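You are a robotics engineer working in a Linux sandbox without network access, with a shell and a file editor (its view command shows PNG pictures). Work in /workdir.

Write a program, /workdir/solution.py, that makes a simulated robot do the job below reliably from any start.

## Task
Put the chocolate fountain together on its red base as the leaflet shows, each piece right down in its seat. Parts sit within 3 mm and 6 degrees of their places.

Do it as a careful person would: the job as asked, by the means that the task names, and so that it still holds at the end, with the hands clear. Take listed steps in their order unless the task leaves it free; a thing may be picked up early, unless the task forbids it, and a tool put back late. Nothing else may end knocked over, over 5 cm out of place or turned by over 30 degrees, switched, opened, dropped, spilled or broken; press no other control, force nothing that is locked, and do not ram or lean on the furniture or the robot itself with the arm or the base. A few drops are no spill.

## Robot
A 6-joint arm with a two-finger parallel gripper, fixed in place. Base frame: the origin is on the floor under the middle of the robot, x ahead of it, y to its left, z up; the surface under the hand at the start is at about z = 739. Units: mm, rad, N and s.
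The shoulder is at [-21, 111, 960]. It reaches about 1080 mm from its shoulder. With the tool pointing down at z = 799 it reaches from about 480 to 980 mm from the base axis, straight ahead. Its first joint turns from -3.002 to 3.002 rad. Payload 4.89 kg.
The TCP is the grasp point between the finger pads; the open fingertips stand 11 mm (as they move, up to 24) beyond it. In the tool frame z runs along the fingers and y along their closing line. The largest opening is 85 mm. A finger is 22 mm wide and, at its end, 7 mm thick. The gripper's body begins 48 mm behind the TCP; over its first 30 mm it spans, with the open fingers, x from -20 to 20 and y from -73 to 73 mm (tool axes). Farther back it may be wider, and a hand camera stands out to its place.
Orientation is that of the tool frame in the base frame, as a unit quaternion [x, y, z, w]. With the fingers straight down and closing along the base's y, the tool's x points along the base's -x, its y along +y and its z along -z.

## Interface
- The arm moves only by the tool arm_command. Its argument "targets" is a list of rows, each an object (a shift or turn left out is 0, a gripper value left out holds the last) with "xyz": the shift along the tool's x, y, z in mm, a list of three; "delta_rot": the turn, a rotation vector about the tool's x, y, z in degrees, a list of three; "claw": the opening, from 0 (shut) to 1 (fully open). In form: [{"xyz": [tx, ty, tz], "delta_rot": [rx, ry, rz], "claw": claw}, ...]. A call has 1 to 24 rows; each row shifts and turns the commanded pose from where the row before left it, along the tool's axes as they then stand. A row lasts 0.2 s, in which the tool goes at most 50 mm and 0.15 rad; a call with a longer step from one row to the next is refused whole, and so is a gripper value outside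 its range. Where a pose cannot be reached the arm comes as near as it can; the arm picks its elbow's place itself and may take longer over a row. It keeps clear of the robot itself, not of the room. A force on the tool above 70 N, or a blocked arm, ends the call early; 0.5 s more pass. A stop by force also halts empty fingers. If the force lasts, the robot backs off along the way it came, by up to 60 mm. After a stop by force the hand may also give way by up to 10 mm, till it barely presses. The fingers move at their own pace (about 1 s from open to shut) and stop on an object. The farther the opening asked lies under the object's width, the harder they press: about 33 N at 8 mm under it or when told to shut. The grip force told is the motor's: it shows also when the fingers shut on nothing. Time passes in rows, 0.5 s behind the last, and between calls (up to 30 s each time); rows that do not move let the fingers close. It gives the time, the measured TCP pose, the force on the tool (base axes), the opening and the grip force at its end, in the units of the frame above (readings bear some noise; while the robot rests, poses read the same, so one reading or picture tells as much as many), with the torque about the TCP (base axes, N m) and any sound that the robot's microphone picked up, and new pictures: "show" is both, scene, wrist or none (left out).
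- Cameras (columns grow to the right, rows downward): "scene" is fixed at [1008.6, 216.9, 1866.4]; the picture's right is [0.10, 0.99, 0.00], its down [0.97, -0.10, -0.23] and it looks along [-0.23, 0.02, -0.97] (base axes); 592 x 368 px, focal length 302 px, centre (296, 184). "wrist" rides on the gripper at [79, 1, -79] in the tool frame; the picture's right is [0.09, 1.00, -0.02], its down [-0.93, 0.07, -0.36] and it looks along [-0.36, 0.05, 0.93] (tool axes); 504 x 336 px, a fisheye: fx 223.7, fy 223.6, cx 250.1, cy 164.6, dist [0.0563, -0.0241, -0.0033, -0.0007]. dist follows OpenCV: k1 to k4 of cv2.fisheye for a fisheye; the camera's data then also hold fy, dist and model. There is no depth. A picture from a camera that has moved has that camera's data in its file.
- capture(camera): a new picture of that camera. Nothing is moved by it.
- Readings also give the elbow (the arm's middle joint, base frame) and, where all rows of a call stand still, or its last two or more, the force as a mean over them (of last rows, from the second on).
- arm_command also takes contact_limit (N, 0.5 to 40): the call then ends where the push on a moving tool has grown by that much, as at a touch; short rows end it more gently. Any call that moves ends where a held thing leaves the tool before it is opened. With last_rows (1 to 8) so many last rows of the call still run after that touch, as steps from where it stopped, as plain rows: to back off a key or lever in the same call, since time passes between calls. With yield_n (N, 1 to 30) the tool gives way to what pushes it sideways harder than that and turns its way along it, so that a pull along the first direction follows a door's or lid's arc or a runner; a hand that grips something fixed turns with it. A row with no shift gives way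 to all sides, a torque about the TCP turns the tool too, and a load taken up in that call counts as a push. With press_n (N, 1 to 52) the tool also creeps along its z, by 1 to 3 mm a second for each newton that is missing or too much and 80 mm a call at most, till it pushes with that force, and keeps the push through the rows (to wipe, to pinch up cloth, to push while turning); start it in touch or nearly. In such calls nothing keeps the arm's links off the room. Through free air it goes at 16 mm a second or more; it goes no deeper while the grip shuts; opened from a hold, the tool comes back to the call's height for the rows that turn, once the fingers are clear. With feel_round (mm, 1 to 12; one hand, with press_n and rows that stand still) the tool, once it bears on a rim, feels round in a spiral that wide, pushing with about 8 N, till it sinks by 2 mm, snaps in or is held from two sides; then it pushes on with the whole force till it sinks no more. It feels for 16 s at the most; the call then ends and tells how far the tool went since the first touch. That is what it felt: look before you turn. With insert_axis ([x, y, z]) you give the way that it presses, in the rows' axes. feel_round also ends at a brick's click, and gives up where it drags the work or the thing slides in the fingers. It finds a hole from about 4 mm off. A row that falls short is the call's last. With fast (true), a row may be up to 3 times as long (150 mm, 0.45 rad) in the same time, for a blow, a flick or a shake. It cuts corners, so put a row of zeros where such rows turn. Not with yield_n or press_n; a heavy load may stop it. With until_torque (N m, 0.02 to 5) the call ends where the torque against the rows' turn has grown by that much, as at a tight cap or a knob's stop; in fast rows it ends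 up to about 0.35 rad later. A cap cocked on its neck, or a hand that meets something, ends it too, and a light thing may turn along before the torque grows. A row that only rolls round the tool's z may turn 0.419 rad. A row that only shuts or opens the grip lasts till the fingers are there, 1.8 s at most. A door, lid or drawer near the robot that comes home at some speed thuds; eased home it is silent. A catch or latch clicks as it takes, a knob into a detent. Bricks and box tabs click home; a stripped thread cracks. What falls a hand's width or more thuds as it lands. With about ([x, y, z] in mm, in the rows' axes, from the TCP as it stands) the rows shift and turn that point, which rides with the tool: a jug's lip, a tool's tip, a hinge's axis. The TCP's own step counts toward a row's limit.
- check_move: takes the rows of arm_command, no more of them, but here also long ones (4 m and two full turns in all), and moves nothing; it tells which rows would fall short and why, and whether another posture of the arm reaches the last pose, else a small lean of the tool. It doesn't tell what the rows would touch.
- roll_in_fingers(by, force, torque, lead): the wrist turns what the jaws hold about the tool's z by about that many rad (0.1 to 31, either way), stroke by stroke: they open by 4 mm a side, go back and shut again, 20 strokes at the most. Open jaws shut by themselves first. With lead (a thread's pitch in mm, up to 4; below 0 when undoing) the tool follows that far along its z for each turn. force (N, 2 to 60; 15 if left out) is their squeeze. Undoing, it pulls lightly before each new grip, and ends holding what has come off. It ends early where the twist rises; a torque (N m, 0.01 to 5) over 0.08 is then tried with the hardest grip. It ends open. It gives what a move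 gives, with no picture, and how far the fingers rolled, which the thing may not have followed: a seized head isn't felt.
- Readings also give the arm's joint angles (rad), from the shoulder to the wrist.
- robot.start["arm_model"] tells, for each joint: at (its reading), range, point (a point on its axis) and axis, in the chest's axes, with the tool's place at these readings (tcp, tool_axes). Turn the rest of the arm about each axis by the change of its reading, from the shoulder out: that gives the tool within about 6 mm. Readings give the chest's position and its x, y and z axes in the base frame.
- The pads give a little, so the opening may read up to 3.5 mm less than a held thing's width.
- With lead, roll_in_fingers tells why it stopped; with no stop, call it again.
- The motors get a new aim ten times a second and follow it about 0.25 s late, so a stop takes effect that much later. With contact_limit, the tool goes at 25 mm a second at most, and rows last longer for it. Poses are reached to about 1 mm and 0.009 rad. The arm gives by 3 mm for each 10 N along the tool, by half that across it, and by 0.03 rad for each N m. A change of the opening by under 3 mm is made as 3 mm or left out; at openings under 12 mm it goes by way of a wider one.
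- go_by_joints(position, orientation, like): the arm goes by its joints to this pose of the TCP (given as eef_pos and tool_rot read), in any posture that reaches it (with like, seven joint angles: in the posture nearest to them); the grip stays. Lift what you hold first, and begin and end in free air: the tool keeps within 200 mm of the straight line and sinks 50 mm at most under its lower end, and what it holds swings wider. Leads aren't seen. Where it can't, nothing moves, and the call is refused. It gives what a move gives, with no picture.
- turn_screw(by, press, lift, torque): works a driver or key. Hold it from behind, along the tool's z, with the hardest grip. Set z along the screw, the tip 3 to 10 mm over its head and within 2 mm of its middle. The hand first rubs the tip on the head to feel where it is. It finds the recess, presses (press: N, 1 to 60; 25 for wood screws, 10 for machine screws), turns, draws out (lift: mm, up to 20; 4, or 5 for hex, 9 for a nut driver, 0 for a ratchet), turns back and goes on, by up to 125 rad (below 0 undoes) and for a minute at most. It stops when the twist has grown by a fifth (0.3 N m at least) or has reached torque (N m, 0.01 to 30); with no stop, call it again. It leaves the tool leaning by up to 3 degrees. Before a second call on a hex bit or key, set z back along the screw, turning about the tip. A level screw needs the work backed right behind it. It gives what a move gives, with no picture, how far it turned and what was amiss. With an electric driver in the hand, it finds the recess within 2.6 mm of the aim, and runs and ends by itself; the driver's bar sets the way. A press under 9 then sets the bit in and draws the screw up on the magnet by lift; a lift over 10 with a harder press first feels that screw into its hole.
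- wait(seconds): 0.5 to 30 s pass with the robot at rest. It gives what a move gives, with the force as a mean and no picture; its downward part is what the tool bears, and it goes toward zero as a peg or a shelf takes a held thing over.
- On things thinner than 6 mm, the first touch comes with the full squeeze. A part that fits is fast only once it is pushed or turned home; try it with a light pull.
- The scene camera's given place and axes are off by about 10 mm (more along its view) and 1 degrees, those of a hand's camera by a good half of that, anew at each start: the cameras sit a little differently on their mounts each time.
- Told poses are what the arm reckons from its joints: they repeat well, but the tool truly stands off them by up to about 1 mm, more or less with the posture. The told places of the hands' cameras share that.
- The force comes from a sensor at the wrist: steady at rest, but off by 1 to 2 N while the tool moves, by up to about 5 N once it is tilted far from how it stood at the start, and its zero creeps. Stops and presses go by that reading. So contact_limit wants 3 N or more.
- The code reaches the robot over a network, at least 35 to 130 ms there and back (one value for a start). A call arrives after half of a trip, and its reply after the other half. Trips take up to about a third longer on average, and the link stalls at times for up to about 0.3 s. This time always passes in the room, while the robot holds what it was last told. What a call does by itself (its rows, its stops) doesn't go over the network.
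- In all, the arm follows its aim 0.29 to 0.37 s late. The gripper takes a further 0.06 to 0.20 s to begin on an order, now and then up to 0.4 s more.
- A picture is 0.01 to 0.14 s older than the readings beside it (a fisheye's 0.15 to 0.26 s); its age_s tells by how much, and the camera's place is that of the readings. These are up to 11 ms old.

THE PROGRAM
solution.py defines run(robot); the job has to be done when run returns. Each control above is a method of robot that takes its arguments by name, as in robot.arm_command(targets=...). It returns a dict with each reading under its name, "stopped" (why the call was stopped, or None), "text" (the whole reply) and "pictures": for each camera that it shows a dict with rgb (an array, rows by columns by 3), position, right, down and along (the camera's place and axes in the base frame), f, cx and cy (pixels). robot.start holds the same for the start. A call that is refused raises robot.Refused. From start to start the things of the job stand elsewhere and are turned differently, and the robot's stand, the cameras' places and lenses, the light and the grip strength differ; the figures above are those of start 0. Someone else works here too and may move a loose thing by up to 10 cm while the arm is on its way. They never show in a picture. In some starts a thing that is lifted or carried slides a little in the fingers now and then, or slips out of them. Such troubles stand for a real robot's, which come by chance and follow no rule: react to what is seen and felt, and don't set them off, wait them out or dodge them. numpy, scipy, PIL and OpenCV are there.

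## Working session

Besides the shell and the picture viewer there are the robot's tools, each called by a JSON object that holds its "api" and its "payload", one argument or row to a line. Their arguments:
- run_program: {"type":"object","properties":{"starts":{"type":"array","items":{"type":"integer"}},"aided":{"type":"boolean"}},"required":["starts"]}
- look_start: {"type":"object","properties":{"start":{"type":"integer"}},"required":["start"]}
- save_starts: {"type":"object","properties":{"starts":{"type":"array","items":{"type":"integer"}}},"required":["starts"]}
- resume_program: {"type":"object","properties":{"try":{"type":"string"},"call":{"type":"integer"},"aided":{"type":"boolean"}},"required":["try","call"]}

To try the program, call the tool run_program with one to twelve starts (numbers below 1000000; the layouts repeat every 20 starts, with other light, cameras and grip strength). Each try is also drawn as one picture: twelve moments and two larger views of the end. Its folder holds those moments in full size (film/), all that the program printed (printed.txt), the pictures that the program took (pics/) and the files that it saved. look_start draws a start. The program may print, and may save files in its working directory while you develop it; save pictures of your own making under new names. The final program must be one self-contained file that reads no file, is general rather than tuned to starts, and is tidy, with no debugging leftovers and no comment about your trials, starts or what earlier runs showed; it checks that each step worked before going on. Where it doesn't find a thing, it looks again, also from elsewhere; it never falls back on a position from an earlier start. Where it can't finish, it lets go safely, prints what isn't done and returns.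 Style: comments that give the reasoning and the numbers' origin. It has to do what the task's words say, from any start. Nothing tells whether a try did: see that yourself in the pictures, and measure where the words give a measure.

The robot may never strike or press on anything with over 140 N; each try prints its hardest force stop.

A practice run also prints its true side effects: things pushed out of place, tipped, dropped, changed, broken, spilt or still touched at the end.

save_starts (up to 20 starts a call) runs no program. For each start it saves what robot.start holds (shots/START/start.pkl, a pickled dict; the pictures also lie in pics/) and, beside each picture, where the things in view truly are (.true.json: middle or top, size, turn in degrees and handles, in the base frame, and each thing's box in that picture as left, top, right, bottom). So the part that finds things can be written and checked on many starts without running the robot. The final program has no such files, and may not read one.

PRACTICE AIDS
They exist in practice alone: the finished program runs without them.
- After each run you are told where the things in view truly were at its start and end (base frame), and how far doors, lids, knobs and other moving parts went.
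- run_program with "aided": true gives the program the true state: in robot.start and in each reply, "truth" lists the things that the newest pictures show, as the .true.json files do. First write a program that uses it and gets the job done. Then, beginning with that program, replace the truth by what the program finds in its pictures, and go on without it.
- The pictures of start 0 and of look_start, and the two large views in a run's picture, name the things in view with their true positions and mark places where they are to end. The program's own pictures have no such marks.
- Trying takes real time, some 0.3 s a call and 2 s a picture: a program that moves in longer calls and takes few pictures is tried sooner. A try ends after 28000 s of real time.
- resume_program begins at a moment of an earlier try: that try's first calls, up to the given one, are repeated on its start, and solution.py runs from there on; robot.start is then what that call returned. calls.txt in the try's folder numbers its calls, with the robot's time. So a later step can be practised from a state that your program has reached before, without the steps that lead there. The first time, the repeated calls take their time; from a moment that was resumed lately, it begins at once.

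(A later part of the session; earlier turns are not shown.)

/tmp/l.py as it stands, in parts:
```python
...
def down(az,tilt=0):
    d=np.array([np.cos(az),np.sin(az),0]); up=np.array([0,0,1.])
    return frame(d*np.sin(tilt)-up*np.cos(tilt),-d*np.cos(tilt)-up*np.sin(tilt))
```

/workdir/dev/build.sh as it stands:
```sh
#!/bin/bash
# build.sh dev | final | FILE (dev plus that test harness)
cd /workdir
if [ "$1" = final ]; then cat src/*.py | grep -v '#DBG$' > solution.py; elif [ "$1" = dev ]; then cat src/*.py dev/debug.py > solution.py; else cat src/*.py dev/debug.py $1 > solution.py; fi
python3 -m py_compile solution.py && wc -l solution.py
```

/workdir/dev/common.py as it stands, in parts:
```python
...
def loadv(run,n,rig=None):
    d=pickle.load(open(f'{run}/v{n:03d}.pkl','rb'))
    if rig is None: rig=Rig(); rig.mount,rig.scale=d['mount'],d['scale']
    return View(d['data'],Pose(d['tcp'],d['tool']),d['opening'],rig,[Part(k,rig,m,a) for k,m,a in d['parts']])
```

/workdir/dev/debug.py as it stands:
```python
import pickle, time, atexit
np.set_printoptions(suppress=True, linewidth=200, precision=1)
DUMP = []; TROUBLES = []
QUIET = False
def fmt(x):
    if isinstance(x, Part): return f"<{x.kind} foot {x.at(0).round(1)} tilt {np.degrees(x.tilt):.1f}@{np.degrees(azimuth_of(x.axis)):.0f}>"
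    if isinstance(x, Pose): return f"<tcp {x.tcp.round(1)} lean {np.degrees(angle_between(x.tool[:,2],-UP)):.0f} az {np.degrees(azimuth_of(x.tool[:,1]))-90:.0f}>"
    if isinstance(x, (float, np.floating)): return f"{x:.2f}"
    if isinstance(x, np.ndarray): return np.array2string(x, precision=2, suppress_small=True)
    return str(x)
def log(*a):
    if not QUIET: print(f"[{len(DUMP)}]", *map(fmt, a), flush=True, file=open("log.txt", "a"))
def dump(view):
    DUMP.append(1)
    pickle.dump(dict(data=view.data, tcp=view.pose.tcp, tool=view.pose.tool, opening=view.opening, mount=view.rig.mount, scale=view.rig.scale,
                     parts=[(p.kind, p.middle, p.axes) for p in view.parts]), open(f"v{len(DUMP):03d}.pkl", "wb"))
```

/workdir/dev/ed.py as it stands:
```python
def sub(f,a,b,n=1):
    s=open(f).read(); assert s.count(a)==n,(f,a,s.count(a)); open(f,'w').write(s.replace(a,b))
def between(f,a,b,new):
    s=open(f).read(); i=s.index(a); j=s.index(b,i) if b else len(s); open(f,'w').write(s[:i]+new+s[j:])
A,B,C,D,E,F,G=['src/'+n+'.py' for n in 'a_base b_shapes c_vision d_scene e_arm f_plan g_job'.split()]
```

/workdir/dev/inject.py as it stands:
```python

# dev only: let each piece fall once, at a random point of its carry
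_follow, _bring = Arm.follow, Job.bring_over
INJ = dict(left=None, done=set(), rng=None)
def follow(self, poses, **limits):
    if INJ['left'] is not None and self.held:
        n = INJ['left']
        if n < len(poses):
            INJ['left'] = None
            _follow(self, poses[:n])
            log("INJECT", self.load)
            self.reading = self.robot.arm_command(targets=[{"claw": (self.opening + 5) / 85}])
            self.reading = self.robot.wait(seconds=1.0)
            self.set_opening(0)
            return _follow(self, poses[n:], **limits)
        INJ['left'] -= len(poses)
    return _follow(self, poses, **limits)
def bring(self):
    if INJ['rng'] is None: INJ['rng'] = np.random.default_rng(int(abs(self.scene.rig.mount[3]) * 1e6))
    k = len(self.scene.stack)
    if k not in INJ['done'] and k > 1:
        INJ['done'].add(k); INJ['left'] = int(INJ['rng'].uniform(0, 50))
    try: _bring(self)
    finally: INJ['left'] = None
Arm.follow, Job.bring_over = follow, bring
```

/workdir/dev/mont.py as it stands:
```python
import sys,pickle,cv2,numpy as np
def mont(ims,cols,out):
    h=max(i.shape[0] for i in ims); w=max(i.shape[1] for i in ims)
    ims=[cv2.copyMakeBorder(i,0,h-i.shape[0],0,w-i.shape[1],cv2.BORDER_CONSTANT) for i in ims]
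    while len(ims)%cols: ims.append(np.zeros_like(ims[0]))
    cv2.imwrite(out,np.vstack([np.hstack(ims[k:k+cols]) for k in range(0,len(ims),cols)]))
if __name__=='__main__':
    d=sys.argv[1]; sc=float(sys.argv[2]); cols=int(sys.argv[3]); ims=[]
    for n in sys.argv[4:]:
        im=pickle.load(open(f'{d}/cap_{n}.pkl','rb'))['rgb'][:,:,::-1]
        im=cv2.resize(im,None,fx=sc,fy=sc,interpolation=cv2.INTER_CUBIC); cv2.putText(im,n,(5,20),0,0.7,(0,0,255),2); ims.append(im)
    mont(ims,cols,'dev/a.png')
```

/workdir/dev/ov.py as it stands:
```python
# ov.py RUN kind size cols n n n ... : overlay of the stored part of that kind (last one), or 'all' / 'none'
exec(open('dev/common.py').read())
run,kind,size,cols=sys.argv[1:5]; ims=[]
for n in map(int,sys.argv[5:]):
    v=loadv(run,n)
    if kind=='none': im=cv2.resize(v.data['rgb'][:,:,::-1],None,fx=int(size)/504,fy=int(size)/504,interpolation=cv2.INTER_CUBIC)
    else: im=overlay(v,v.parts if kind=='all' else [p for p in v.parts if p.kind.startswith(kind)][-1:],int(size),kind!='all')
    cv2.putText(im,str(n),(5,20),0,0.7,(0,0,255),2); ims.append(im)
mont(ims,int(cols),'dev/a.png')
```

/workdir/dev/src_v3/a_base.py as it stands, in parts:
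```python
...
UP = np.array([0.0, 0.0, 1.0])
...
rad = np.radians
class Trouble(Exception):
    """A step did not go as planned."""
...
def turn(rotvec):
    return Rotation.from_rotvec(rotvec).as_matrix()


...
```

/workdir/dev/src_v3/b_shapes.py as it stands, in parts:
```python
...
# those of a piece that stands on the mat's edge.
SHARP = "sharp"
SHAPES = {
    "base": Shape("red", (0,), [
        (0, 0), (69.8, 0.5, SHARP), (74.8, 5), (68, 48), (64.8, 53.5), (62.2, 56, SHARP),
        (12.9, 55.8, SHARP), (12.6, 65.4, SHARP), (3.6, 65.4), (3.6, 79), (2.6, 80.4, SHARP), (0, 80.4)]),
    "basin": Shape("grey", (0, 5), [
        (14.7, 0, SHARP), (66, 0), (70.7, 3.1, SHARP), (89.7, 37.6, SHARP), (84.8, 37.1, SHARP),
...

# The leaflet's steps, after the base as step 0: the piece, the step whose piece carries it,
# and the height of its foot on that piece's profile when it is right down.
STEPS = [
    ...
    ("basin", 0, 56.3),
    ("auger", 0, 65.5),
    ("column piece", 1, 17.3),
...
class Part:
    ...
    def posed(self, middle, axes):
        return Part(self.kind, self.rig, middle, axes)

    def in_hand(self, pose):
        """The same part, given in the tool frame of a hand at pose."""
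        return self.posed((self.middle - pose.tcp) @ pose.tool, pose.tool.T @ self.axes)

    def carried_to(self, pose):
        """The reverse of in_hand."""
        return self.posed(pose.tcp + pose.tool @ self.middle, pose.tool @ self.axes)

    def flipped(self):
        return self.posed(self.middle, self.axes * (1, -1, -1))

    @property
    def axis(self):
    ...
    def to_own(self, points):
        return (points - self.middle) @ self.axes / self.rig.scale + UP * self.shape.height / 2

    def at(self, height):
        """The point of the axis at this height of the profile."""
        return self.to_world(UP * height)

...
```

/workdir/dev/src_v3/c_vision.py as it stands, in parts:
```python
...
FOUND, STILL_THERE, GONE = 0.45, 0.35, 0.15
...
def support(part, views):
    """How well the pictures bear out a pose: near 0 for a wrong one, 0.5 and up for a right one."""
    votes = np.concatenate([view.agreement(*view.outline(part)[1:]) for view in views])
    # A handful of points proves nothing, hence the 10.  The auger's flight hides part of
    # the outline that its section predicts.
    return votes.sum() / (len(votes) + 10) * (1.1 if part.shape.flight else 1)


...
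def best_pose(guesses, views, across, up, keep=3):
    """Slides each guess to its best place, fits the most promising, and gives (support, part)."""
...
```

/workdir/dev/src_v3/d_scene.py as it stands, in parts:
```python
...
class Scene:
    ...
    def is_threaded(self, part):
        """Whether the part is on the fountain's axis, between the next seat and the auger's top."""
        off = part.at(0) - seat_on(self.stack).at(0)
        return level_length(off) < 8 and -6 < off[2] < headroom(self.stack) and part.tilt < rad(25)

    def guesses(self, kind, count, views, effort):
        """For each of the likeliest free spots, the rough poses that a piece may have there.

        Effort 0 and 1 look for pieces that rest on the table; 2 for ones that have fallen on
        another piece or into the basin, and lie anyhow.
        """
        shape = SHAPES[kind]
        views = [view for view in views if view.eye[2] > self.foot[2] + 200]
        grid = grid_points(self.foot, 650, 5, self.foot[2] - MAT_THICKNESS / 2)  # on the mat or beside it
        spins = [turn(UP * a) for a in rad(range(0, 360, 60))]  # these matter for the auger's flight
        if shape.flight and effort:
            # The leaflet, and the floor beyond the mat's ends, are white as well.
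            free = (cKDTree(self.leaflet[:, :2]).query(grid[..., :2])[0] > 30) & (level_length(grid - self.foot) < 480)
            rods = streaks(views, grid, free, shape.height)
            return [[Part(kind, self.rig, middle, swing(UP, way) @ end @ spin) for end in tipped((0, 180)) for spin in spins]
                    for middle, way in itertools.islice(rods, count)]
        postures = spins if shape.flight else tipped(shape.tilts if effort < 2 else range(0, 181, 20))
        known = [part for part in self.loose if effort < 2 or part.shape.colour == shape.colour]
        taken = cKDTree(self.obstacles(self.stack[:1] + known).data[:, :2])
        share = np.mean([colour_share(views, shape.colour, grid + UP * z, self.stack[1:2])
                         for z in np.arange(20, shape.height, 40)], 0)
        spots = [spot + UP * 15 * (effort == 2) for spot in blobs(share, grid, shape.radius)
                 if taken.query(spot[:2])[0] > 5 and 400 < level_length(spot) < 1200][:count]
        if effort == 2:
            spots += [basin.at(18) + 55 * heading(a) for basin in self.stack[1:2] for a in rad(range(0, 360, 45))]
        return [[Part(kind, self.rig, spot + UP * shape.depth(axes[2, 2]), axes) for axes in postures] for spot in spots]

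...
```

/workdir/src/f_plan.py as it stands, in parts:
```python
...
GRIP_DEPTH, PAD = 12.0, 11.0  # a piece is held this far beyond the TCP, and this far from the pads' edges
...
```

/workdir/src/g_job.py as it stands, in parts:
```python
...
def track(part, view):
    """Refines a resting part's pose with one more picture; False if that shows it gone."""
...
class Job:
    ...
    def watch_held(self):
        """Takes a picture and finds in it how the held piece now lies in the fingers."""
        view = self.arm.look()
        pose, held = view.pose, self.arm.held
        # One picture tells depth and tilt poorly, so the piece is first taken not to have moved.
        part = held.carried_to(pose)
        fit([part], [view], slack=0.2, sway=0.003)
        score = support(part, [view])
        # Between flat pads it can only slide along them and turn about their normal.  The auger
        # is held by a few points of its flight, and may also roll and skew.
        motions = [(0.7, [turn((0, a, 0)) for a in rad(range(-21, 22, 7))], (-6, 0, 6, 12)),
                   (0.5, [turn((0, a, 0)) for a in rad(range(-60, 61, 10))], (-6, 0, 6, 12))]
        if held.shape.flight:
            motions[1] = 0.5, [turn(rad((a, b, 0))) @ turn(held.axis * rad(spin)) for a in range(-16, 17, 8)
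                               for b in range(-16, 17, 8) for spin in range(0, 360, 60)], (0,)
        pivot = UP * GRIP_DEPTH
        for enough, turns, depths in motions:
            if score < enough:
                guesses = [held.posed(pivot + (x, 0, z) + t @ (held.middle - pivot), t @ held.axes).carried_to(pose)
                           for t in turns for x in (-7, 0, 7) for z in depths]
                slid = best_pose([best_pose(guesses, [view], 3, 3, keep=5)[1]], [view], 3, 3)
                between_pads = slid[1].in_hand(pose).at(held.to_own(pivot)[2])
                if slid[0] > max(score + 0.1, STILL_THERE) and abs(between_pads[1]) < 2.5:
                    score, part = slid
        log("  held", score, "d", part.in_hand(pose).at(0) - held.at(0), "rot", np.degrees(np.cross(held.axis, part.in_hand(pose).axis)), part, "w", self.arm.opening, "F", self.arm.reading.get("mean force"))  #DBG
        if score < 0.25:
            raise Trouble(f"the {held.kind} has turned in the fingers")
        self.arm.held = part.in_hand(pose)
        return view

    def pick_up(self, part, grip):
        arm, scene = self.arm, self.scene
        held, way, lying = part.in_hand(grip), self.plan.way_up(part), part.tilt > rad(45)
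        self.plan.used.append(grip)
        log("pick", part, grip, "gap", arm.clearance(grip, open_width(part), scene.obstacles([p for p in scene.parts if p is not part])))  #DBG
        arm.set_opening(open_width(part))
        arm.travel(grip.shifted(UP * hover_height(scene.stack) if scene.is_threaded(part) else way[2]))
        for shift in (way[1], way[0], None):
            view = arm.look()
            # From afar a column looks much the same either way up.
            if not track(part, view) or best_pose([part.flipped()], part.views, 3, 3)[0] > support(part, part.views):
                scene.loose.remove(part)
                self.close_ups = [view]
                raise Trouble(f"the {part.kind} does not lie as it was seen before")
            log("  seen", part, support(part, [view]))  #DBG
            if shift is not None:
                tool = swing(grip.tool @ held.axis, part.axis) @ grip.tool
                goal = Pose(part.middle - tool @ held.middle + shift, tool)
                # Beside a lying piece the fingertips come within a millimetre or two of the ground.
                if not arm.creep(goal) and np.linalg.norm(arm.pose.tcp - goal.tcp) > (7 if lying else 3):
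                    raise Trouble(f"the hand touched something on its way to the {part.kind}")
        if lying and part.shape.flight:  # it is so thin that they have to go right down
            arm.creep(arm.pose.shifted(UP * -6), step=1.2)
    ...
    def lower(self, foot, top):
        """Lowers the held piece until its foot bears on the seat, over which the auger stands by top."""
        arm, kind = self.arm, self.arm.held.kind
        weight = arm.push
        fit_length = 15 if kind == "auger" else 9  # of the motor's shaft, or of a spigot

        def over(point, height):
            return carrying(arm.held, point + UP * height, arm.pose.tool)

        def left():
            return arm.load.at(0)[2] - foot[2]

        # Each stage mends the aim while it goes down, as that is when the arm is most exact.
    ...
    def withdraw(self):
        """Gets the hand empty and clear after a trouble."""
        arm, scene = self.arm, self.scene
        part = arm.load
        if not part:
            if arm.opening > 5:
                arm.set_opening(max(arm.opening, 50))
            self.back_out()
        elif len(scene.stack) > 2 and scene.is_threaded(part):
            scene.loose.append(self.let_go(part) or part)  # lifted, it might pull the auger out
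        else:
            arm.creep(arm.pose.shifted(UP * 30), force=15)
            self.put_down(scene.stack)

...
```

View /workdir/runs/020_start57/film.png

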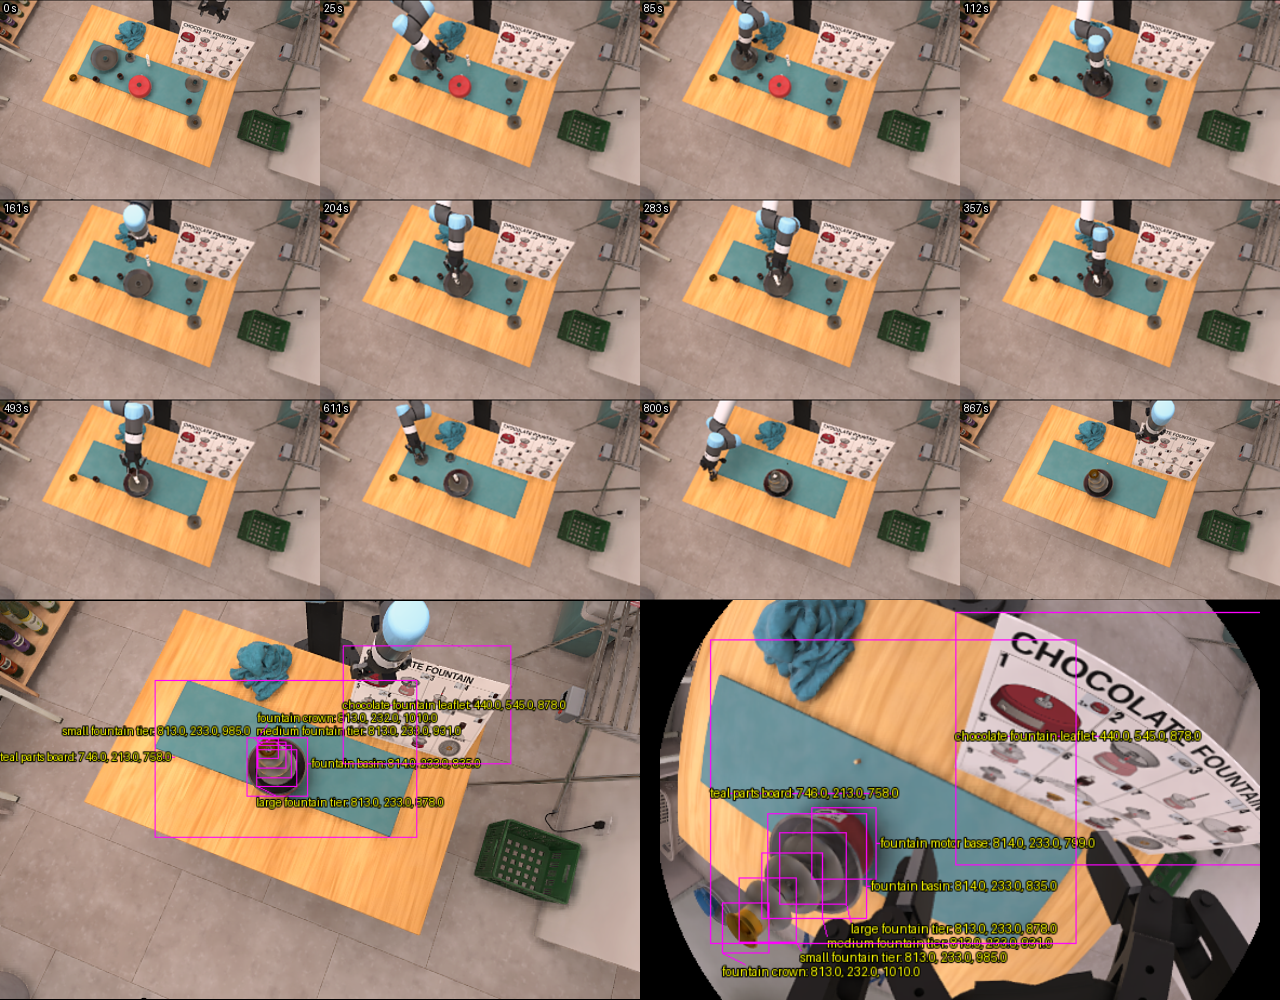

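```bash
cd /workdir && grep -v cand runs/020_start57/log.txt | sed -n '/^\[17\]/,/^\[28\]/p' | cut -c1-200; python3 dev/ov.py runs/020_start57 bas 500 3 20 21 22; cp dev/a.png dev/b.png; python3 dev/ov.py runs/020_start55 col 400 3 87 88 89; python3 -c "
import cv2,numpy as np
a=cv2.imread('dev/a.png');b=cv2.imread('dev/b.png');w=max(a.shape[1],b.shape[1])
cv2.imwrite('dev/a.png',np.vstack([np.pad(x,((0,0),(0,w-x.shape[1]),(0,0))) for x in (b,a)]))"
```

```text
[17]   held 0.78 d [0.92 0.05 1.12] rot [-0.06  0.03  0.03] <basin foot [742.3 -71.6 826.4] tilt 0.2@-1> w 40.00 F [-0.31, 0.21, -1.43]
[18]   held 0.76 d [ 0.31  0.16 -0.13] rot [-0.11 -0.13  0.05] <basin foot [814.6 235.1 914.5] tilt 0.5@96> w 40.00 F [-0.81, -0.4, -1.35]
[18]  stage 31 nudge [0. 0. 0.] 25 arrived True off [-0.21  0.51 30.94] push 0.60
[19]   held 0.78 d [ 0.13  0.24 -0.02] rot [ 0.01  0.14 -0.01] <basin foot [813.7 236.1 846.6] tilt 0.3@-3> w 40.00 F [-0.48, -0.22, -1.04]
[19]  stage 14 nudge [0. 0. 0.] 25 arrived True off [-0.03 -0.18 14.34] push 0.70
[20]   held 0.79 d [-0.38 -0.23  0.08] rot [-0.01  0.09  0.  ] <basin foot [814.5 235.2 830.1] tilt 0.2@-114> w 40.00 F [-1.0, 0.1, -1.03]
[20]   stopped: row 17: the force on the tool changed b <tcp [810.1 233.2 851.3] lean 25 az 16> short [-0.05  0.32 -5.92] F [-0.9, -0.2, 1.1]
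[20]  stage -5 nudge [0. 0. 0.] 6.70 arrived False off [ 0.12 -0.33  0.93] push 2.80
[21]   held 0.78 d [ 0.81 -0.1  -4.63] rot [ 0.02 -1.78 -0.01] <basin foot [811.8 233.7 820.2] tilt 1.8@-166> w 38.90 F [-0.09, -0.94, -0.55]
[21]   stopped: row 6: the force on the tool changed by <tcp [814.4 234.2 854.1] lean 23 az 16> short [  0.63   0.41 -12.53] F [-0.5, 0.0, -1.7]
[21]  stage -5 nudge [1.5 0.  0. ] 6.70 arrived False off [ 0.79 -0.33  7.53] push 0.00
[22]   held 0.76 d [ 0.98 -0.02 -0.94] rot [ 0.16  6.04 -0.08] <basin foot [813.6 235.5 824.6] tilt 6.0@16> w 38.90 F [-0.39, 0.05, -1.54]
[22]   stopped: row 7: the force on the tool changed by <tcp [812.5 235.1 856.6] lean 29 az 16> short [ -0.04   0.21 -15.62] F [-0.1, 0.3, 1.0]
[22]  stage -5 nudge [0.75 1.3  0.  ] 6.70 arrived False off [ 0.88  1.03 10.63] push 2.70
[23]   held 0.74 d [0.05 0.2  0.2 ] rot [-0.04  0.    0.03] <basin foot [815.  236.6 826.3] tilt 0.2@156> w 38.90 F [-0.13, 0.34, 1.11]
[23]   stopped: row 8: the force on the tool changed by <tcp [810.5 233.9 854.6] lean 29 az 16> short [  0.45   1.23 -13.42] F [-1.1, -1.4, 0.0]
[23]  stage -5 nudge [-0.75  1.3   0.  ] 6.70 arrived False off [-1.1  -0.14  8.42] push 1.70
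[24]   held 0.74 d [-0.31 -0.13 -0.02] rot [ 0.04  0.1  -0.02] <basin foot [813.2 236.3 825.9] tilt 0.2@33> w 38.90 F [-1.49, -2.15, 0.62]
[24]   stopped: row 9: the force on the tool changed by <tcp [809.8 232.7 852.3] lean 29 az 16> short [  0.06   1.15 -11.3 ] F [0.1, -3.1, -2.1]
[24]  stage -5 nudge [-1.5  0.   0. ] 6.70 arrived False off [-1.56 -1.38  6.28] push -0.40
[24]  firm 0.24
[25]   held 0.65 d [-0.12 -0.02 -0.35] rot [-0.18  0.37  0.1 ] <basin foot [812.9 234.2 816.4] tilt 0.5@-170> w 38.90 F [-3.23, -2.71, 21.85]
[27]   released <basin foot [812.9 234.2 816.4] tilt 0.5@-170> -> 0.78 <basin foot [812.2 234.  816.5] tilt 0.3@19>
[27] SEATED? basin [-1.92 -1.39  0.64] [-1.82 -1.36  0.64] 0.31 t 158.00
[28] pick <auger foot [648.9 217.9 756.9] tilt 0.3@-17> <tcp [641.4 217.  885.9] lean 42 az 5> gap 60
```

View /workdir/dev/a.png

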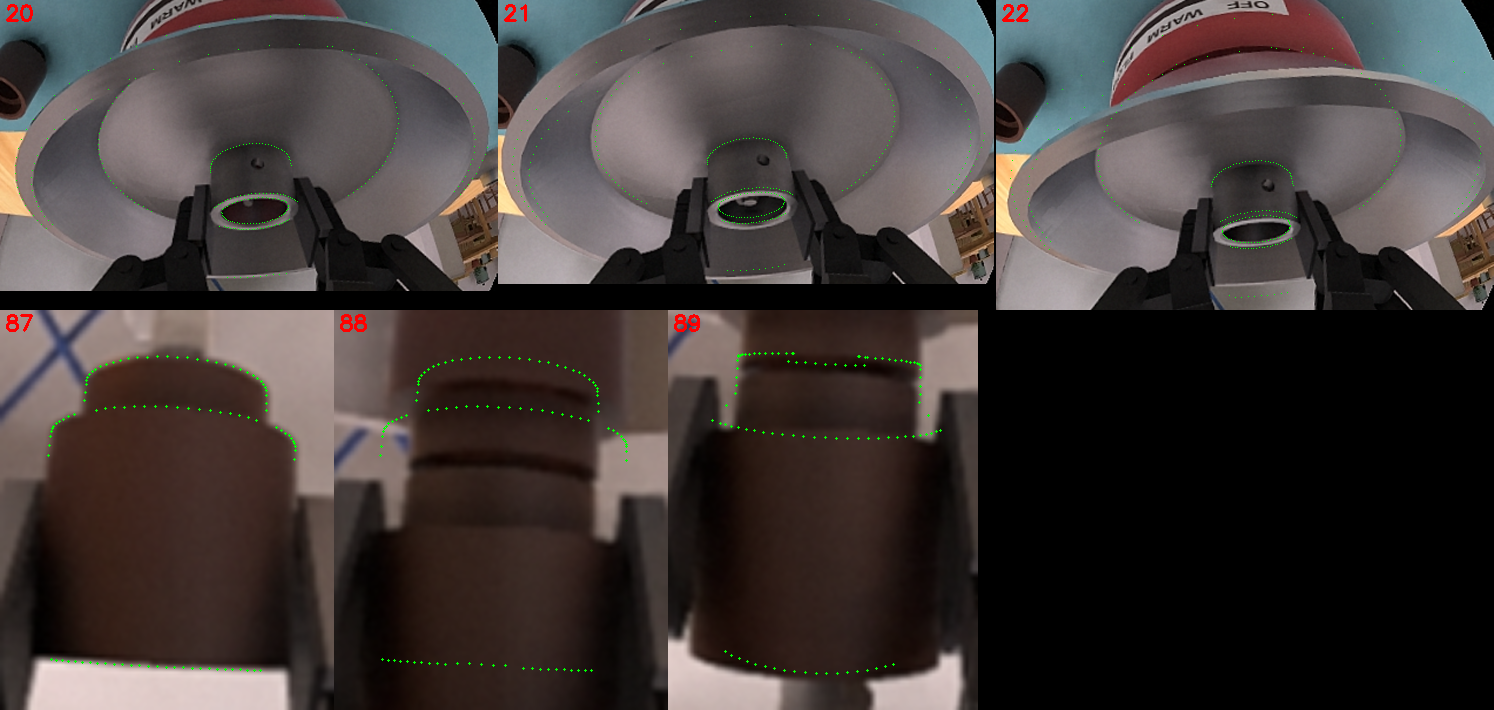

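```bash
cd /workdir && python3 - <<'P'
exec(open('dev/ed.py').read())
sub(B,'''    def flipped(self):
        return self.posed(self.middle, self.axes * (1, -1, -1))
''','''    def flipped(self):
        """The part end for end: turned about its middle, and about that of its length without the spigot."""
        return [self.posed(self.middle + self.axis * shift, self.axes * (1, -1, -1)) for shift in (0, SPIGOT)]
''')
sub(B,'''SHARP = "sharp"
''','''SHARP, SPIGOT = "sharp", 9.0
''')
sub(B,'''# The leaflet's steps, after the base as step 0: the piece, the step whose piece carries it,
# and the height of its foot on that piece's profile when it is right down.''','''# The leaflet's steps, after the base as step 0: the piece, the step whose piece it goes into,
# and the height of its foot on that piece's profile when it is right down.''')
sub(B,'("auger", 0, 65.5)','("auger", 1, 9.2)')
sub(G,"best_pose([part.flipped()], part.views, 3, 3)[0] > support(part, part.views)","best_pose(part.flipped(), [view], 3, 3)[0] > support(part, [view]) + 0.1")
sub(G,'fit_length = 15 if kind == "auger" else 9  # of the motor\'s shaft, or of a spigot','fit_length = 15 if kind == "auger" else SPIGOT  # the auger goes over the motor\'s shaft')
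P
cat > dev/t_flip.py <<'P'
exec(open('dev/common.py').read())
import re
for d in sys.argv[1:]:
    out=[]
    for l in open(d+'/log.txt'):
        m=re.match(r'\[(\d+)\]   seen <(.*?) foot \[(.*?)\] tilt (.*?)@(.*?)> (.*)',l)
        if not m or m[2][:3] not in ('col','cro','aug'): continue
        v=loadv(d,int(m[1])); foot=np.array(m[3].split(),float)
        p=min((q for q in v.parts if q.kind==m[2]),key=lambda q:np.linalg.norm(q.at(0)-foot))
        p.middle=p.middle+foot-p.at(0)
        out.append(f"{m[2][:3]}{m[1]}:{float(m[6]):.2f}/{best_pose([p],[v],3,3)[0]:.2f}/{best_pose(p.flipped(),[v],3,3)[0]:.2f}")
    print(d[-2:],' '.join(out))
P
python3 dev/t_flip.py runs/020_start55 runs/020_start46 runs/020_start43 runs/017_start39 runs/017_start38
```

```text
55 aug25:0.61/0.61/0.44 aug26:0.65/0.63/0.51 aug27:0.68/0.70/0.59 col39:0.82/0.83/0.55 col40:0.84/0.84/0.66 col41:0.82/0.81/0.60 col50:0.50/0.53/0.71 col51:0.40/0.41/0.62 col52:0.55/0.56/0.79 col80:0.78/0.79/0.48 col81:0.77/0.78/0.45 col82:0.76/0.78/0.60
46 aug25:0.74/0.69/0.54 aug26:0.63/0.66/0.50 aug27:0.63/0.62/0.47 aug35:0.72/0.72/0.54 aug36:0.63/0.66/0.50 aug37:0.63/0.60/0.44 col47:0.78/0.78/0.51 col48:0.85/0.85/0.61 col49:0.72/0.74/0.55 col82:0.83/0.83/0.62 col83:0.83/0.82/0.57 col84:0.72/0.74/0.44 col93:0.68/0.66/0.51 col94:0.70/0.69/0.54 col95:0.70/0.72/0.51 col121:0.83/0.83/0.54 col122:0.86/0.86/0.64 col123:0.76/0.80/0.55 cro149:0.67/0.67/0.21 cro150:0.67/0.67/0.23 cro151:0.64/0.65/0.28
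43 aug25:0.49/0.63/0.47 aug26:0.65/0.65/0.50 aug27:0.60/0.60/0.55 col37:0.83/0.83/0.49 col38:0.86/0.86/0.60 col39:0.76/0.80/0.59 col65:0.73/0.74/0.47 col66:0.73/0.75/0.43 col67:0.75/0.76/0.63 col94:0.78/0.80/0.53 col95:0.87/0.86/0.57 col96:0.82/0.83/0.61 cro120:0.73/0.73/0.24 cro121:0.71/0.70/0.24 cro122:0.61/0.61/0.26
39 aug25:0.77/0.70/0.51 aug26:0.75/0.66/0.49 aug27:0.74/0.65/0.50 col37:0.79/0.79/0.60 col38:0.86/0.86/0.62 col39:0.82/0.84/0.62 col65:0.82/0.82/0.51 col66:0.81/0.81/0.62 col67:0.79/0.81/0.59 col81:0.81/0.81/0.57 col82:0.86/0.86/0.57 col83:0.83/0.86/0.59 col126:0.66/0.69/0.59 col127:0.69/0.66/0.57 col128:0.63/0.65/0.47
38 aug25:0.83/0.71/0.49 aug26:0.79/0.67/0.49 aug27:0.74/0.67/0.52 aug36:0.80/0.68/0.52 aug37:0.70/0.60/0.46 aug38:0.68/0.63/0.46 col48:0.76/0.76/0.55 col49:0.80/0.79/0.53 col50:0.76/0.75/0.66 col76:0.78/0.78/0.50 col77:0.79/0.79/0.54 col78:0.76/0.78/0.47 col104:0.79/0.79/0.49 col105:0.77/0.77/0.51 col106:0.72/0.72/0.67 cro132:0.72/0.72/0.29 cro140:0.69/0.69/0.27 cro141:0.61/0.60/0.29 cro142:0.51/0.51/0.26
```

```bash
cd /workdir && python3 - <<'P'
exec(open('dev/ed.py').read())
between(G,"            # From afar a column looks much","            log(\"  seen\"",'''            seen = track(part, view)
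            # From afar a column looks much the same either way up.
            score, flipped = best_pose(part.flipped(), [view], 3, 3)
            other_way = [flipped] if score > max(support(part, [view]) + 0.05, FOUND) else []
            if other_way or not seen:
                scene.loose = [p for p in scene.loose if p is not part] + other_way
                self.close_ups = [view]
                raise Trouble(f"the {part.kind} does not lie as it was seen before")
''')
between(G,"        # Between flat pads it can only slide","        log(\"  held\"",'''        # Between flat pads it can only slide along them and turn about their normal.  The auger
        # is held by a few points of its flight, and may also roll and skew; a piece that is on
        # the auger can do little but slide along that.
        slides = [(x, 0, z) for x in (-7, 0, 7) for z in (-6, 0, 6, 12)]
        slight, wide = ([turn((0, a, 0)) for a in rad(span)] for span in (range(-21, 22, 7), range(-60, 61, 10)))
        if held.shape.flight:
            wide = [turn(rad((a, b, 0))) @ turn(held.axis * rad(spin)) for a in range(-16, 17, 8)
                    for b in range(-16, 17, 8) for spin in range(0, 360, 60)]
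        elif self.scene.is_on_auger(part, 15):
            slides, slight, wide = np.outer(range(-6, 25, 5), held.axis), slight[3:4], slight[2:5]
        pivot = UP * GRIP_DEPTH
        for enough, turns in ((0.7, slight), (0.5, wide)):
            if score < enough:
                guesses = [held.posed(pivot + by + t @ (held.middle - pivot), t @ held.axes).carried_to(pose)
                           for t in turns for by in slides]
                slid = best_pose([best_pose(guesses, [view], 3, 3, keep=5)[1]], [view], 3, 3)
                between_pads = slid[1].in_hand(pose).at(held.to_own(pivot)[2])
                if slid[0] > max(score + 0.1, STILL_THERE) and abs(between_pads[1]) < 2.5:
                    score, part = slid
''')
sub(D,'''    def guesses(self''','''    def is_on_auger(self, part, depth=0):
        """Whether the part's foot is more than depth under the top of the standing auger."""
        return (len(self.stack) > 2 and self.is_threaded(part)
                and part.at(0)[2] < self.stack[2].at(SHAPES["auger"].height)[2] - depth)

    def guesses(self''')
sub(G,"elif len(scene.stack) > 2 and scene.is_threaded(part):","elif scene.is_on_auger(part):")
P
dev/build.sh dev/inject.py
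```

```text
1556 solution.py
```

{"api": "run_program", "payload": {
  "starts": [60,61,62,64,68,70]
}}

```text
start 60: the program ran to its end; ended at 235 s after 161 calls; force stops 0; side effects: none; picture: runs/021_start60/film.png
truly, at the start (base frame, mm): fountain motor base middle [770.0, 209.0, 790.0], turned -177.0 degrees; fountain basin middle [682.0, -114.0, 769.0], turned 31.0 degrees; fountain auger middle [601.0, 177.0, 833.0], turned 19.0 degrees; column piece middle [734.0, 62.0, 771.0], turned 12.0 degrees; large fountain tier middle [602.0, 426.0, 768.0], turned -30.0 degrees; column piece middle [822.0, 545.0, 771.0], turned 36.0 degrees; medium fountain tier middle [917.0, 377.0, 757.0], turned -24.0 degrees; column piece middle [811.0, -167.0, 771.0], turned -106.0 degrees; small fountain tier middle [620.0, 240.0, 768.0], turned 123.0 degrees; fountain crown middle [823.0, 8.0, 765.0], turned -6.0 degrees; teal parts board middle [710.0, 153.0, 752.0], turned 90.0 degrees; teal t-shirt middle [446.0, -43.0, 772.0], its own corners (two of the hem, then the upper outer ends) [[420.0, -33.0, 773.0], [442.0, -78.0, 740.0], [471.0, 18.0, 740.0], [496.0, -155.0, 740.0]], the middle of its top edge [495.0, -65.0, 741.0], 18% lying open; chocolate fountain leaflet middle [446.0, 471.0, 872.0], turned 89.0 degrees
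truly, at the end (base frame, mm): fountain motor base middle [771.0, 212.0, 790.0], turned -175.0 degrees; fountain basin middle [771.0, 213.0, 825.0], turned 116.0 degrees; fountain auger middle [601.0, 177.0, 833.0], turned 19.0 degrees; column piece middle [734.0, 62.0, 771.0], turned 12.0 degrees; large fountain tier middle [602.0, 426.0, 768.0], turned -30.0 degrees; column piece middle [822.0, 545.0, 771.0], turned 36.0 degrees; medium fountain tier middle [917.0, 377.0, 757.0], turned -24.0 degrees; column piece middle [811.0, -167.0, 771.0], turned -106.0 degrees; small fountain tier middle [620.0, 240.0, 768.0], turned 123.0 degrees; fountain crown middle [823.0, 8.0, 765.0], turned -6.0 degrees; teal parts board middle [710.0, 153.0, 752.0], turned 90.0 degrees; teal t-shirt middle [446.0, -43.0, 772.0], its own corners (two of the hem, then the upper outer ends) [[420.0, -33.0, 773.0], [442.0, -78.0, 740.0], [471.0, 18.0, 740.0], [496.0, -155.0, 740.0]], the middle of its top edge [495.0, -65.0, 741.0], 18% lying open; chocolate fountain leaflet middle [446.0, 471.0, 872.0], turned 89.0 degrees
Trouble: the basin is not right down in its seat.
Trouble: the basin is not right down in its seat.
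Trouble: the basin is not right down in its seat.
Not put on: basin, auger, column piece, large tier, column piece, medium tier, column piece, small tier, crown

start 61: the program ran to its end; ended at 1039 s after 677 calls; force stops 0; side effects: none; picture: runs/021_start61/film.png
truly, at the start (base frame, mm): fountain motor base middle [754.0, 208.0, 796.0], turned -164.0 degrees; fountain basin middle [666.0, -197.0, 774.0], turned 28.0 degrees; fountain auger middle [581.0, 118.0, 839.0], turned 78.0 degrees; column piece middle [729.0, 26.0, 776.0], turned -145.0 degrees; large fountain tier middle [603.0, 415.0, 773.0], turned 118.0 degrees; column piece middle [870.0, 479.0, 764.0], turned -118.0 degrees; medium fountain tier middle [831.0, 328.0, 773.0], turned 63.0 degrees; column piece middle [794.0, -85.0, 776.0], turned 136.0 degrees; small fountain tier middle [588.0, -22.0, 773.0], turned -28.0 degrees; fountain crown middle [806.0, -253.0, 770.0], turned -116.0 degrees; teal t-shirt middle [424.0, -100.0, 776.0], its own corners (two of the hem, then the upper outer ends) [[398.0, -89.0, 776.0], [419.0, -134.0, 744.0], [449.0, -39.0, 744.0], [472.0, -212.0, 744.0]], the middle of its top edge [472.0, -122.0, 744.0], 18% lying open; teal parts board middle [696.0, 107.0, 756.0], turned 89.0 degrees
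truly, at the end (base frame, mm): fountain motor base middle [754.0, 208.0, 796.0], turned -164.0 degrees; fountain basin middle [754.0, 207.0, 832.0], turned 76.0 degrees; fountain auger middle [754.0, 208.0, 907.0], turned 58.0 degrees; large fountain tier middle [754.0, 207.0, 874.0], turned 131.0 degrees; column piece middle [778.0, 340.0, 773.0], turned -114.0 degrees; medium fountain tier middle [754.0, 208.0, 926.0], turned 154.0 degrees; column piece middle [754.0, 207.0, 851.0], turned 98.0 degrees; small fountain tier middle [588.0, -22.0, 773.0], turned -28.0 degrees; fountain crown middle [806.0, -253.0, 770.0], turned -116.0 degrees; teal parts board middle [696.0, 107.0, 756.0], turned 89.0 degrees; chocolate fountain leaflet middle [427.0, 468.0, 875.0], turned 86.0 degrees
truly, parts that move: heated airer key slides from 0 (shut) to 2 (open) mm: -0 at the start, -0 to -0 on the way, -0 at the end
Trouble: the auger slipped out of the fingers.
Trouble: the column piece slipped out of the fingers.
Trouble: the column piece does not lie as it was seen before.
Trouble: the large tier slipped out of the fingers.
Trouble: the column piece does not lie as it was seen before.
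Trouble: there is no clear way for the arm.
Trouble: the column piece slipped out of the fingers.
Trouble: the medium tier slipped out of the fingers.
Trouble: the column piece does not lie as it was seen before.
Trouble: the column piece does not lie as it was seen before.
Trouble: the column piece does not lie as it was seen before.
Not put on: column piece, small tier, crown

start 62: the program ran to its end; ended at 1077 s after 652 calls; force stops 0; side effects: none; picture: runs/021_start62/film.png
truly, at the start (base frame, mm): fountain motor base middle [804.0, 48.0, 800.0], turned 67.0 degrees; fountain basin middle [689.0, -329.0, 778.0], turned 180.0 degrees; fountain auger middle [645.0, 78.0, 842.0], turned -12.0 degrees; column piece middle [758.0, -143.0, 780.0], turned -178.0 degrees; large fountain tier middle [719.0, 218.0, 777.0], turned 36.0 degrees; column piece middle [960.0, 441.0, 769.0], turned -128.0 degrees; medium fountain tier middle [886.0, 276.0, 777.0], turned 22.0 degrees; column piece middle [879.0, -256.0, 769.0], turned -119.0 degrees; small fountain tier middle [618.0, -194.0, 777.0], turned -145.0 degrees; fountain crown middle [881.0, -167.0, 763.0], turned -102.0 degrees; chocolate fountain leaflet middle [545.0, 403.0, 881.0], turned 75.0 degrees
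truly, at the end (base frame, mm): fountain motor base middle [804.0, 48.0, 800.0], turned 67.0 degrees; fountain basin middle [805.0, 48.0, 835.0], turned -149.0 degrees; fountain auger middle [804.0, 48.0, 908.0], turned -31.0 degrees; column piece middle [804.0, 48.0, 854.0], turned -152.0 degrees; large fountain tier middle [719.0, 218.0, 777.0], turned 36.0 degrees; column piece middle [804.0, 48.0, 918.0], turned -139.0 degrees; medium fountain tier middle [886.0, 276.0, 777.0], turned 22.0 degrees; column piece middle [804.0, 48.0, 886.0], turned -83.0 degrees; small fountain tier middle [618.0, -194.0, 777.0], turned -145.0 degrees; fountain crown middle [881.0, -167.0, 763.0], turned -102.0 degrees; chocolate fountain leaflet middle [545.0, 403.0, 881.0], turned 75.0 degrees
Trouble: the auger slipped out of the fingers.
Trouble: the column piece slipped out of the fingers.
Trouble: the column piece has turned in the fingers.
Trouble: the column piece does not lie as it was seen before.
Trouble: the column piece slipped out of the fingers.
Trouble: the column piece has turned in the fingers.
Trouble: the column piece does not lie as it was seen before.
Trouble: the column piece has turned in the fingers.
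Trouble: the column piece is not to be seen.
Trouble: the column piece is not to be seen.
Trouble: the column piece is not to be seen.
Not put on: column piece, large tier, column piece, medium tier, column piece, small tier, crown

start 64: the program ran to its end; ended at 1945 s after 1277 calls; force stops 0; side effects: none; picture: runs/021_start64/film.png
truly, at the start (base frame, mm): fountain motor base middle [670.0, -126.0, 792.0], turned 148.0 degrees; fountain basin middle [541.0, -418.0, 771.0], turned 125.0 degrees; fountain auger middle [531.0, -103.0, 834.0], turned 135.0 degrees; column piece middle [667.0, -279.0, 772.0], turned -99.0 degrees; large fountain tier middle [629.0, 105.0, 770.0], turned -19.0 degrees; column piece middle [869.0, 282.0, 759.0], turned 162.0 degrees; medium fountain tier middle [843.0, 48.0, 766.0], turned 153.0 degrees; column piece middle [746.0, -360.0, 761.0], turned 171.0 degrees; small fountain tier middle [522.0, -254.0, 770.0], turned 35.0 degrees; fountain crown middle [697.0, -579.0, 756.0], turned -61.0 degrees; chocolate fountain leaflet middle [453.0, 242.0, 873.0], turned 76.0 degrees; teal parts board middle [635.0, -144.0, 753.0], turned 76.0 degrees
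truly, at the end (base frame, mm): fountain motor base middle [670.0, -126.0, 792.0], turned 148.0 degrees; fountain basin middle [670.0, -126.0, 827.0], turned 153.0 degrees; large fountain tier middle [670.0, -127.0, 867.0], turned 140.0 degrees; medium fountain tier middle [670.0, -126.0, 918.0], turned 131.0 degrees; small fountain tier middle [670.0, -126.0, 969.0], turned -92.0 degrees; fountain crown middle [669.0, -126.0, 993.0], turned -26.0 degrees; chocolate fountain leaflet middle [453.0, 243.0, 873.0], turned 76.0 degrees; teal parts board middle [635.0, -143.0, 753.0], turned 76.0 degrees
Trouble: the column piece slipped out of the fingers.
Trouble: the column piece does not lie as it was seen before.
Trouble: the auger slipped out of the fingers.
Trouble: the column piece slipped out of the fingers.
Trouble: the large tier slipped out of the fingers.
Trouble: the large tier slipped out of the fingers.
Trouble: the large tier slipped out of the fingers.
Trouble: the column piece slipped out of the fingers.
Trouble: the medium tier slipped out of the fingers.
Trouble: the column piece slipped out of the fingers.
Trouble: the column piece slipped out of the fingers.
Trouble: the column piece slipped out of the fingers.
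Trouble: the column piece does not lie as it was seen before.
Trouble: the column piece slipped out of the fingers.
Trouble: the column piece slipped out of the fingers.
Trouble: the small tier slipped out of the fingers.
Trouble: the crown slipped out of the fingers.
Trouble: the crown slipped out of the fingers.
The fountain is put together; each piece was felt and seen to sit in its seat.

start 68: the program ran to its end; ended at 393 s after 227 calls; force stops 0; side effects: none; picture: runs/021_start68/film.png
truly, at the start (base frame, mm): fountain motor base middle [716.0, 134.0, 786.0], turned -150.0 degrees; fountain basin middle [616.0, -223.0, 764.0], turned 134.0 degrees; fountain auger middle [574.0, 61.0, 831.0], turned -154.0 degrees; column piece middle [691.0, -43.0, 766.0], turned -40.0 degrees; large fountain tier middle [612.0, 438.0, 763.0], turned -41.0 degrees; column piece middle [898.0, 480.0, 751.0], turned -91.0 degrees; medium fountain tier middle [758.0, 356.0, 763.0], turned -169.0 degrees; column piece middle [840.0, -174.0, 754.0], turned 81.0 degrees; small fountain tier middle [588.0, -59.0, 763.0], turned 3.0 degrees; fountain crown middle [775.0, -71.0, 760.0], turned 75.0 degrees; teal t-shirt middle [387.0, -129.0, 765.0], its own corners (two of the hem, then the upper outer ends) [[361.0, -118.0, 765.0], [381.0, -163.0, 733.0], [414.0, -68.0, 733.0], [433.0, -242.0, 733.0]], the middle of its top edge [435.0, -152.0, 733.0], 18% lying open; teal parts board middle [662.0, 73.0, 745.0], turned 88.0 degrees
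truly, at the end (base frame, mm): fountain motor base middle [716.0, 134.0, 786.0], turned -150.0 degrees; fountain basin middle [715.0, 133.0, 823.0], turned -179.0 degrees; fountain auger middle [720.0, 170.0, 837.0], turned -91.0 degrees; column piece middle [691.0, -43.0, 766.0], turned -40.0 degrees; large fountain tier middle [612.0, 438.0, 763.0], turned -41.0 degrees; column piece middle [655.0, -248.0, 766.0], turned -165.0 degrees; medium fountain tier middle [758.0, 356.0, 763.0], turned -169.0 degrees; column piece middle [840.0, -174.0, 754.0], turned 81.0 degrees; small fountain tier middle [588.0, -59.0, 763.0], turned 3.0 degrees; fountain crown middle [775.0, -71.0, 760.0], turned 75.0 degrees; teal parts board middle [662.0, 73.0, 745.0], turned 88.0 degrees
Trouble: the auger slipped out of the fingers.
Trouble: the hand cannot get at the auger.
Trouble: the hand cannot get at the auger.
Trouble: the hand cannot get at the auger.
Not put on: auger, column piece, large tier, column piece, medium tier, column piece, small tier, crown

start 70: the program ran to its end; ended at 1429 s after 980 calls; force stops 0; side effects: the hand isn't clear of cf basin; picture: runs/021_start70/film.png
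truly, at the start (base frame, mm): fountain motor base middle [683.0, 160.0, 800.0], turned -62.0 degrees; fountain basin middle [674.0, -166.0, 778.0], turned -131.0 degrees; fountain auger middle [556.0, 145.0, 843.0], turned -77.0 degrees; column piece middle [795.0, 23.0, 780.0], turned -106.0 degrees; large fountain tier middle [556.0, 437.0, 777.0], turned -153.0 degrees; column piece middle [643.0, 533.0, 780.0], turned -89.0 degrees; medium fountain tier middle [730.0, 386.0, 777.0], turned 69.0 degrees; column piece middle [870.0, -25.0, 769.0], turned -11.0 degrees; small fountain tier middle [668.0, -25.0, 777.0], turned -96.0 degrees; fountain crown middle [863.0, -136.0, 763.0], turned 48.0 degrees; teal parts board middle [665.0, 137.0, 761.0], turned 97.0 degrees; teal t-shirt middle [415.0, -101.0, 781.0], its own corners (two of the hem, then the upper outer ends) [[387.0, -94.0, 781.0], [414.0, -136.0, 749.0], [432.0, -38.0, 749.0], [477.0, -207.0, 749.0]], the middle of its top edge [466.0, -117.0, 749.0], 18% lying open; chocolate fountain leaflet middle [359.0, 473.0, 880.0], turned 98.0 degrees
truly, at the end (base frame, mm): fountain motor base middle [683.0, 160.0, 800.0], turned -62.0 degrees; fountain basin middle [635.0, -67.0, 802.0], turned -111.0 degrees; fountain auger middle [556.0, 145.0, 843.0], turned -77.0 degrees; column piece middle [795.0, 23.0, 780.0], turned -106.0 degrees; large fountain tier middle [556.0, 437.0, 777.0], turned -153.0 degrees; column piece middle [643.0, 533.0, 780.0], turned -89.0 degrees; medium fountain tier middle [730.0, 386.0, 777.0], turned 69.0 degrees; column piece middle [870.0, -25.0, 769.0], turned -11.0 degrees; small fountain tier middle [668.0, -25.0, 777.0], turned -96.0 degrees; fountain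 crown middle [863.0, -136.0, 763.0], turned 48.0 degrees; teal parts board middle [665.0, 137.0, 761.0], turned 97.0 degrees; teal t-shirt middle [415.0, -101.0, 781.0], its own corners (two of the hem, then the upper outer ends) [[387.0, -94.0, 781.0], [414.0, -136.0, 749.0], [432.0, -38.0, 749.0], [477.0, -207.0, 749.0]], the middle of its top edge [466.0, -117.0, 749.0], 18% lying open
Trouble: the basin slipped out of the fingers.
Trouble: the basin slipped out of the fingers.
Trouble: the basin slipped out of the fingers.
Trouble: the basin slipped out of the fingers.
Trouble: the basin slipped out of the fingers.
Trouble: the basin slipped out of the fingers.
Trouble: the basin slipped out of the fingers.
Trouble: the basin slipped out of the fingers.
Trouble: the basin slipped out of the fingers.
Trouble: the basin slipped out of the fingers.
Trouble: the basin slipped out of the fingers.
Trouble: the arm was stopped on its way.
Trouble: the basin slipped out of the fingers.
Trouble: the basin slipped out of the fingers.
Trouble: the basin slipped out of the fingers.
Trouble: the basin slipped out of the fingers.
Trouble: the basin slipped out of the fingers.
Trouble: the basin slipped out of the fingers.
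Trouble: the basin slipped out of the fingers.
Trouble: the basin does not lie as it was seen before.
Trouble: the basin does not lie as it was seen before.
Trouble: the basin slipped out of the fingers.
Trouble: the basin slipped out of the fingers.
Trouble: the basin slipped out of the fingers.
Trouble: the basin slipped out of the fingers.
Trouble: the basin slipped out of the fingers.
Trouble: the basin slipped out of the fingers.
Trouble: the basin does not lie as it was seen before.
Trouble: the basin slipped out of the fingers.
Trouble: the basin slipped out of the fingers.
Not put on: basin, auger, column piece, large tier, column piece, medium tier, column piece, small tier, crown
```

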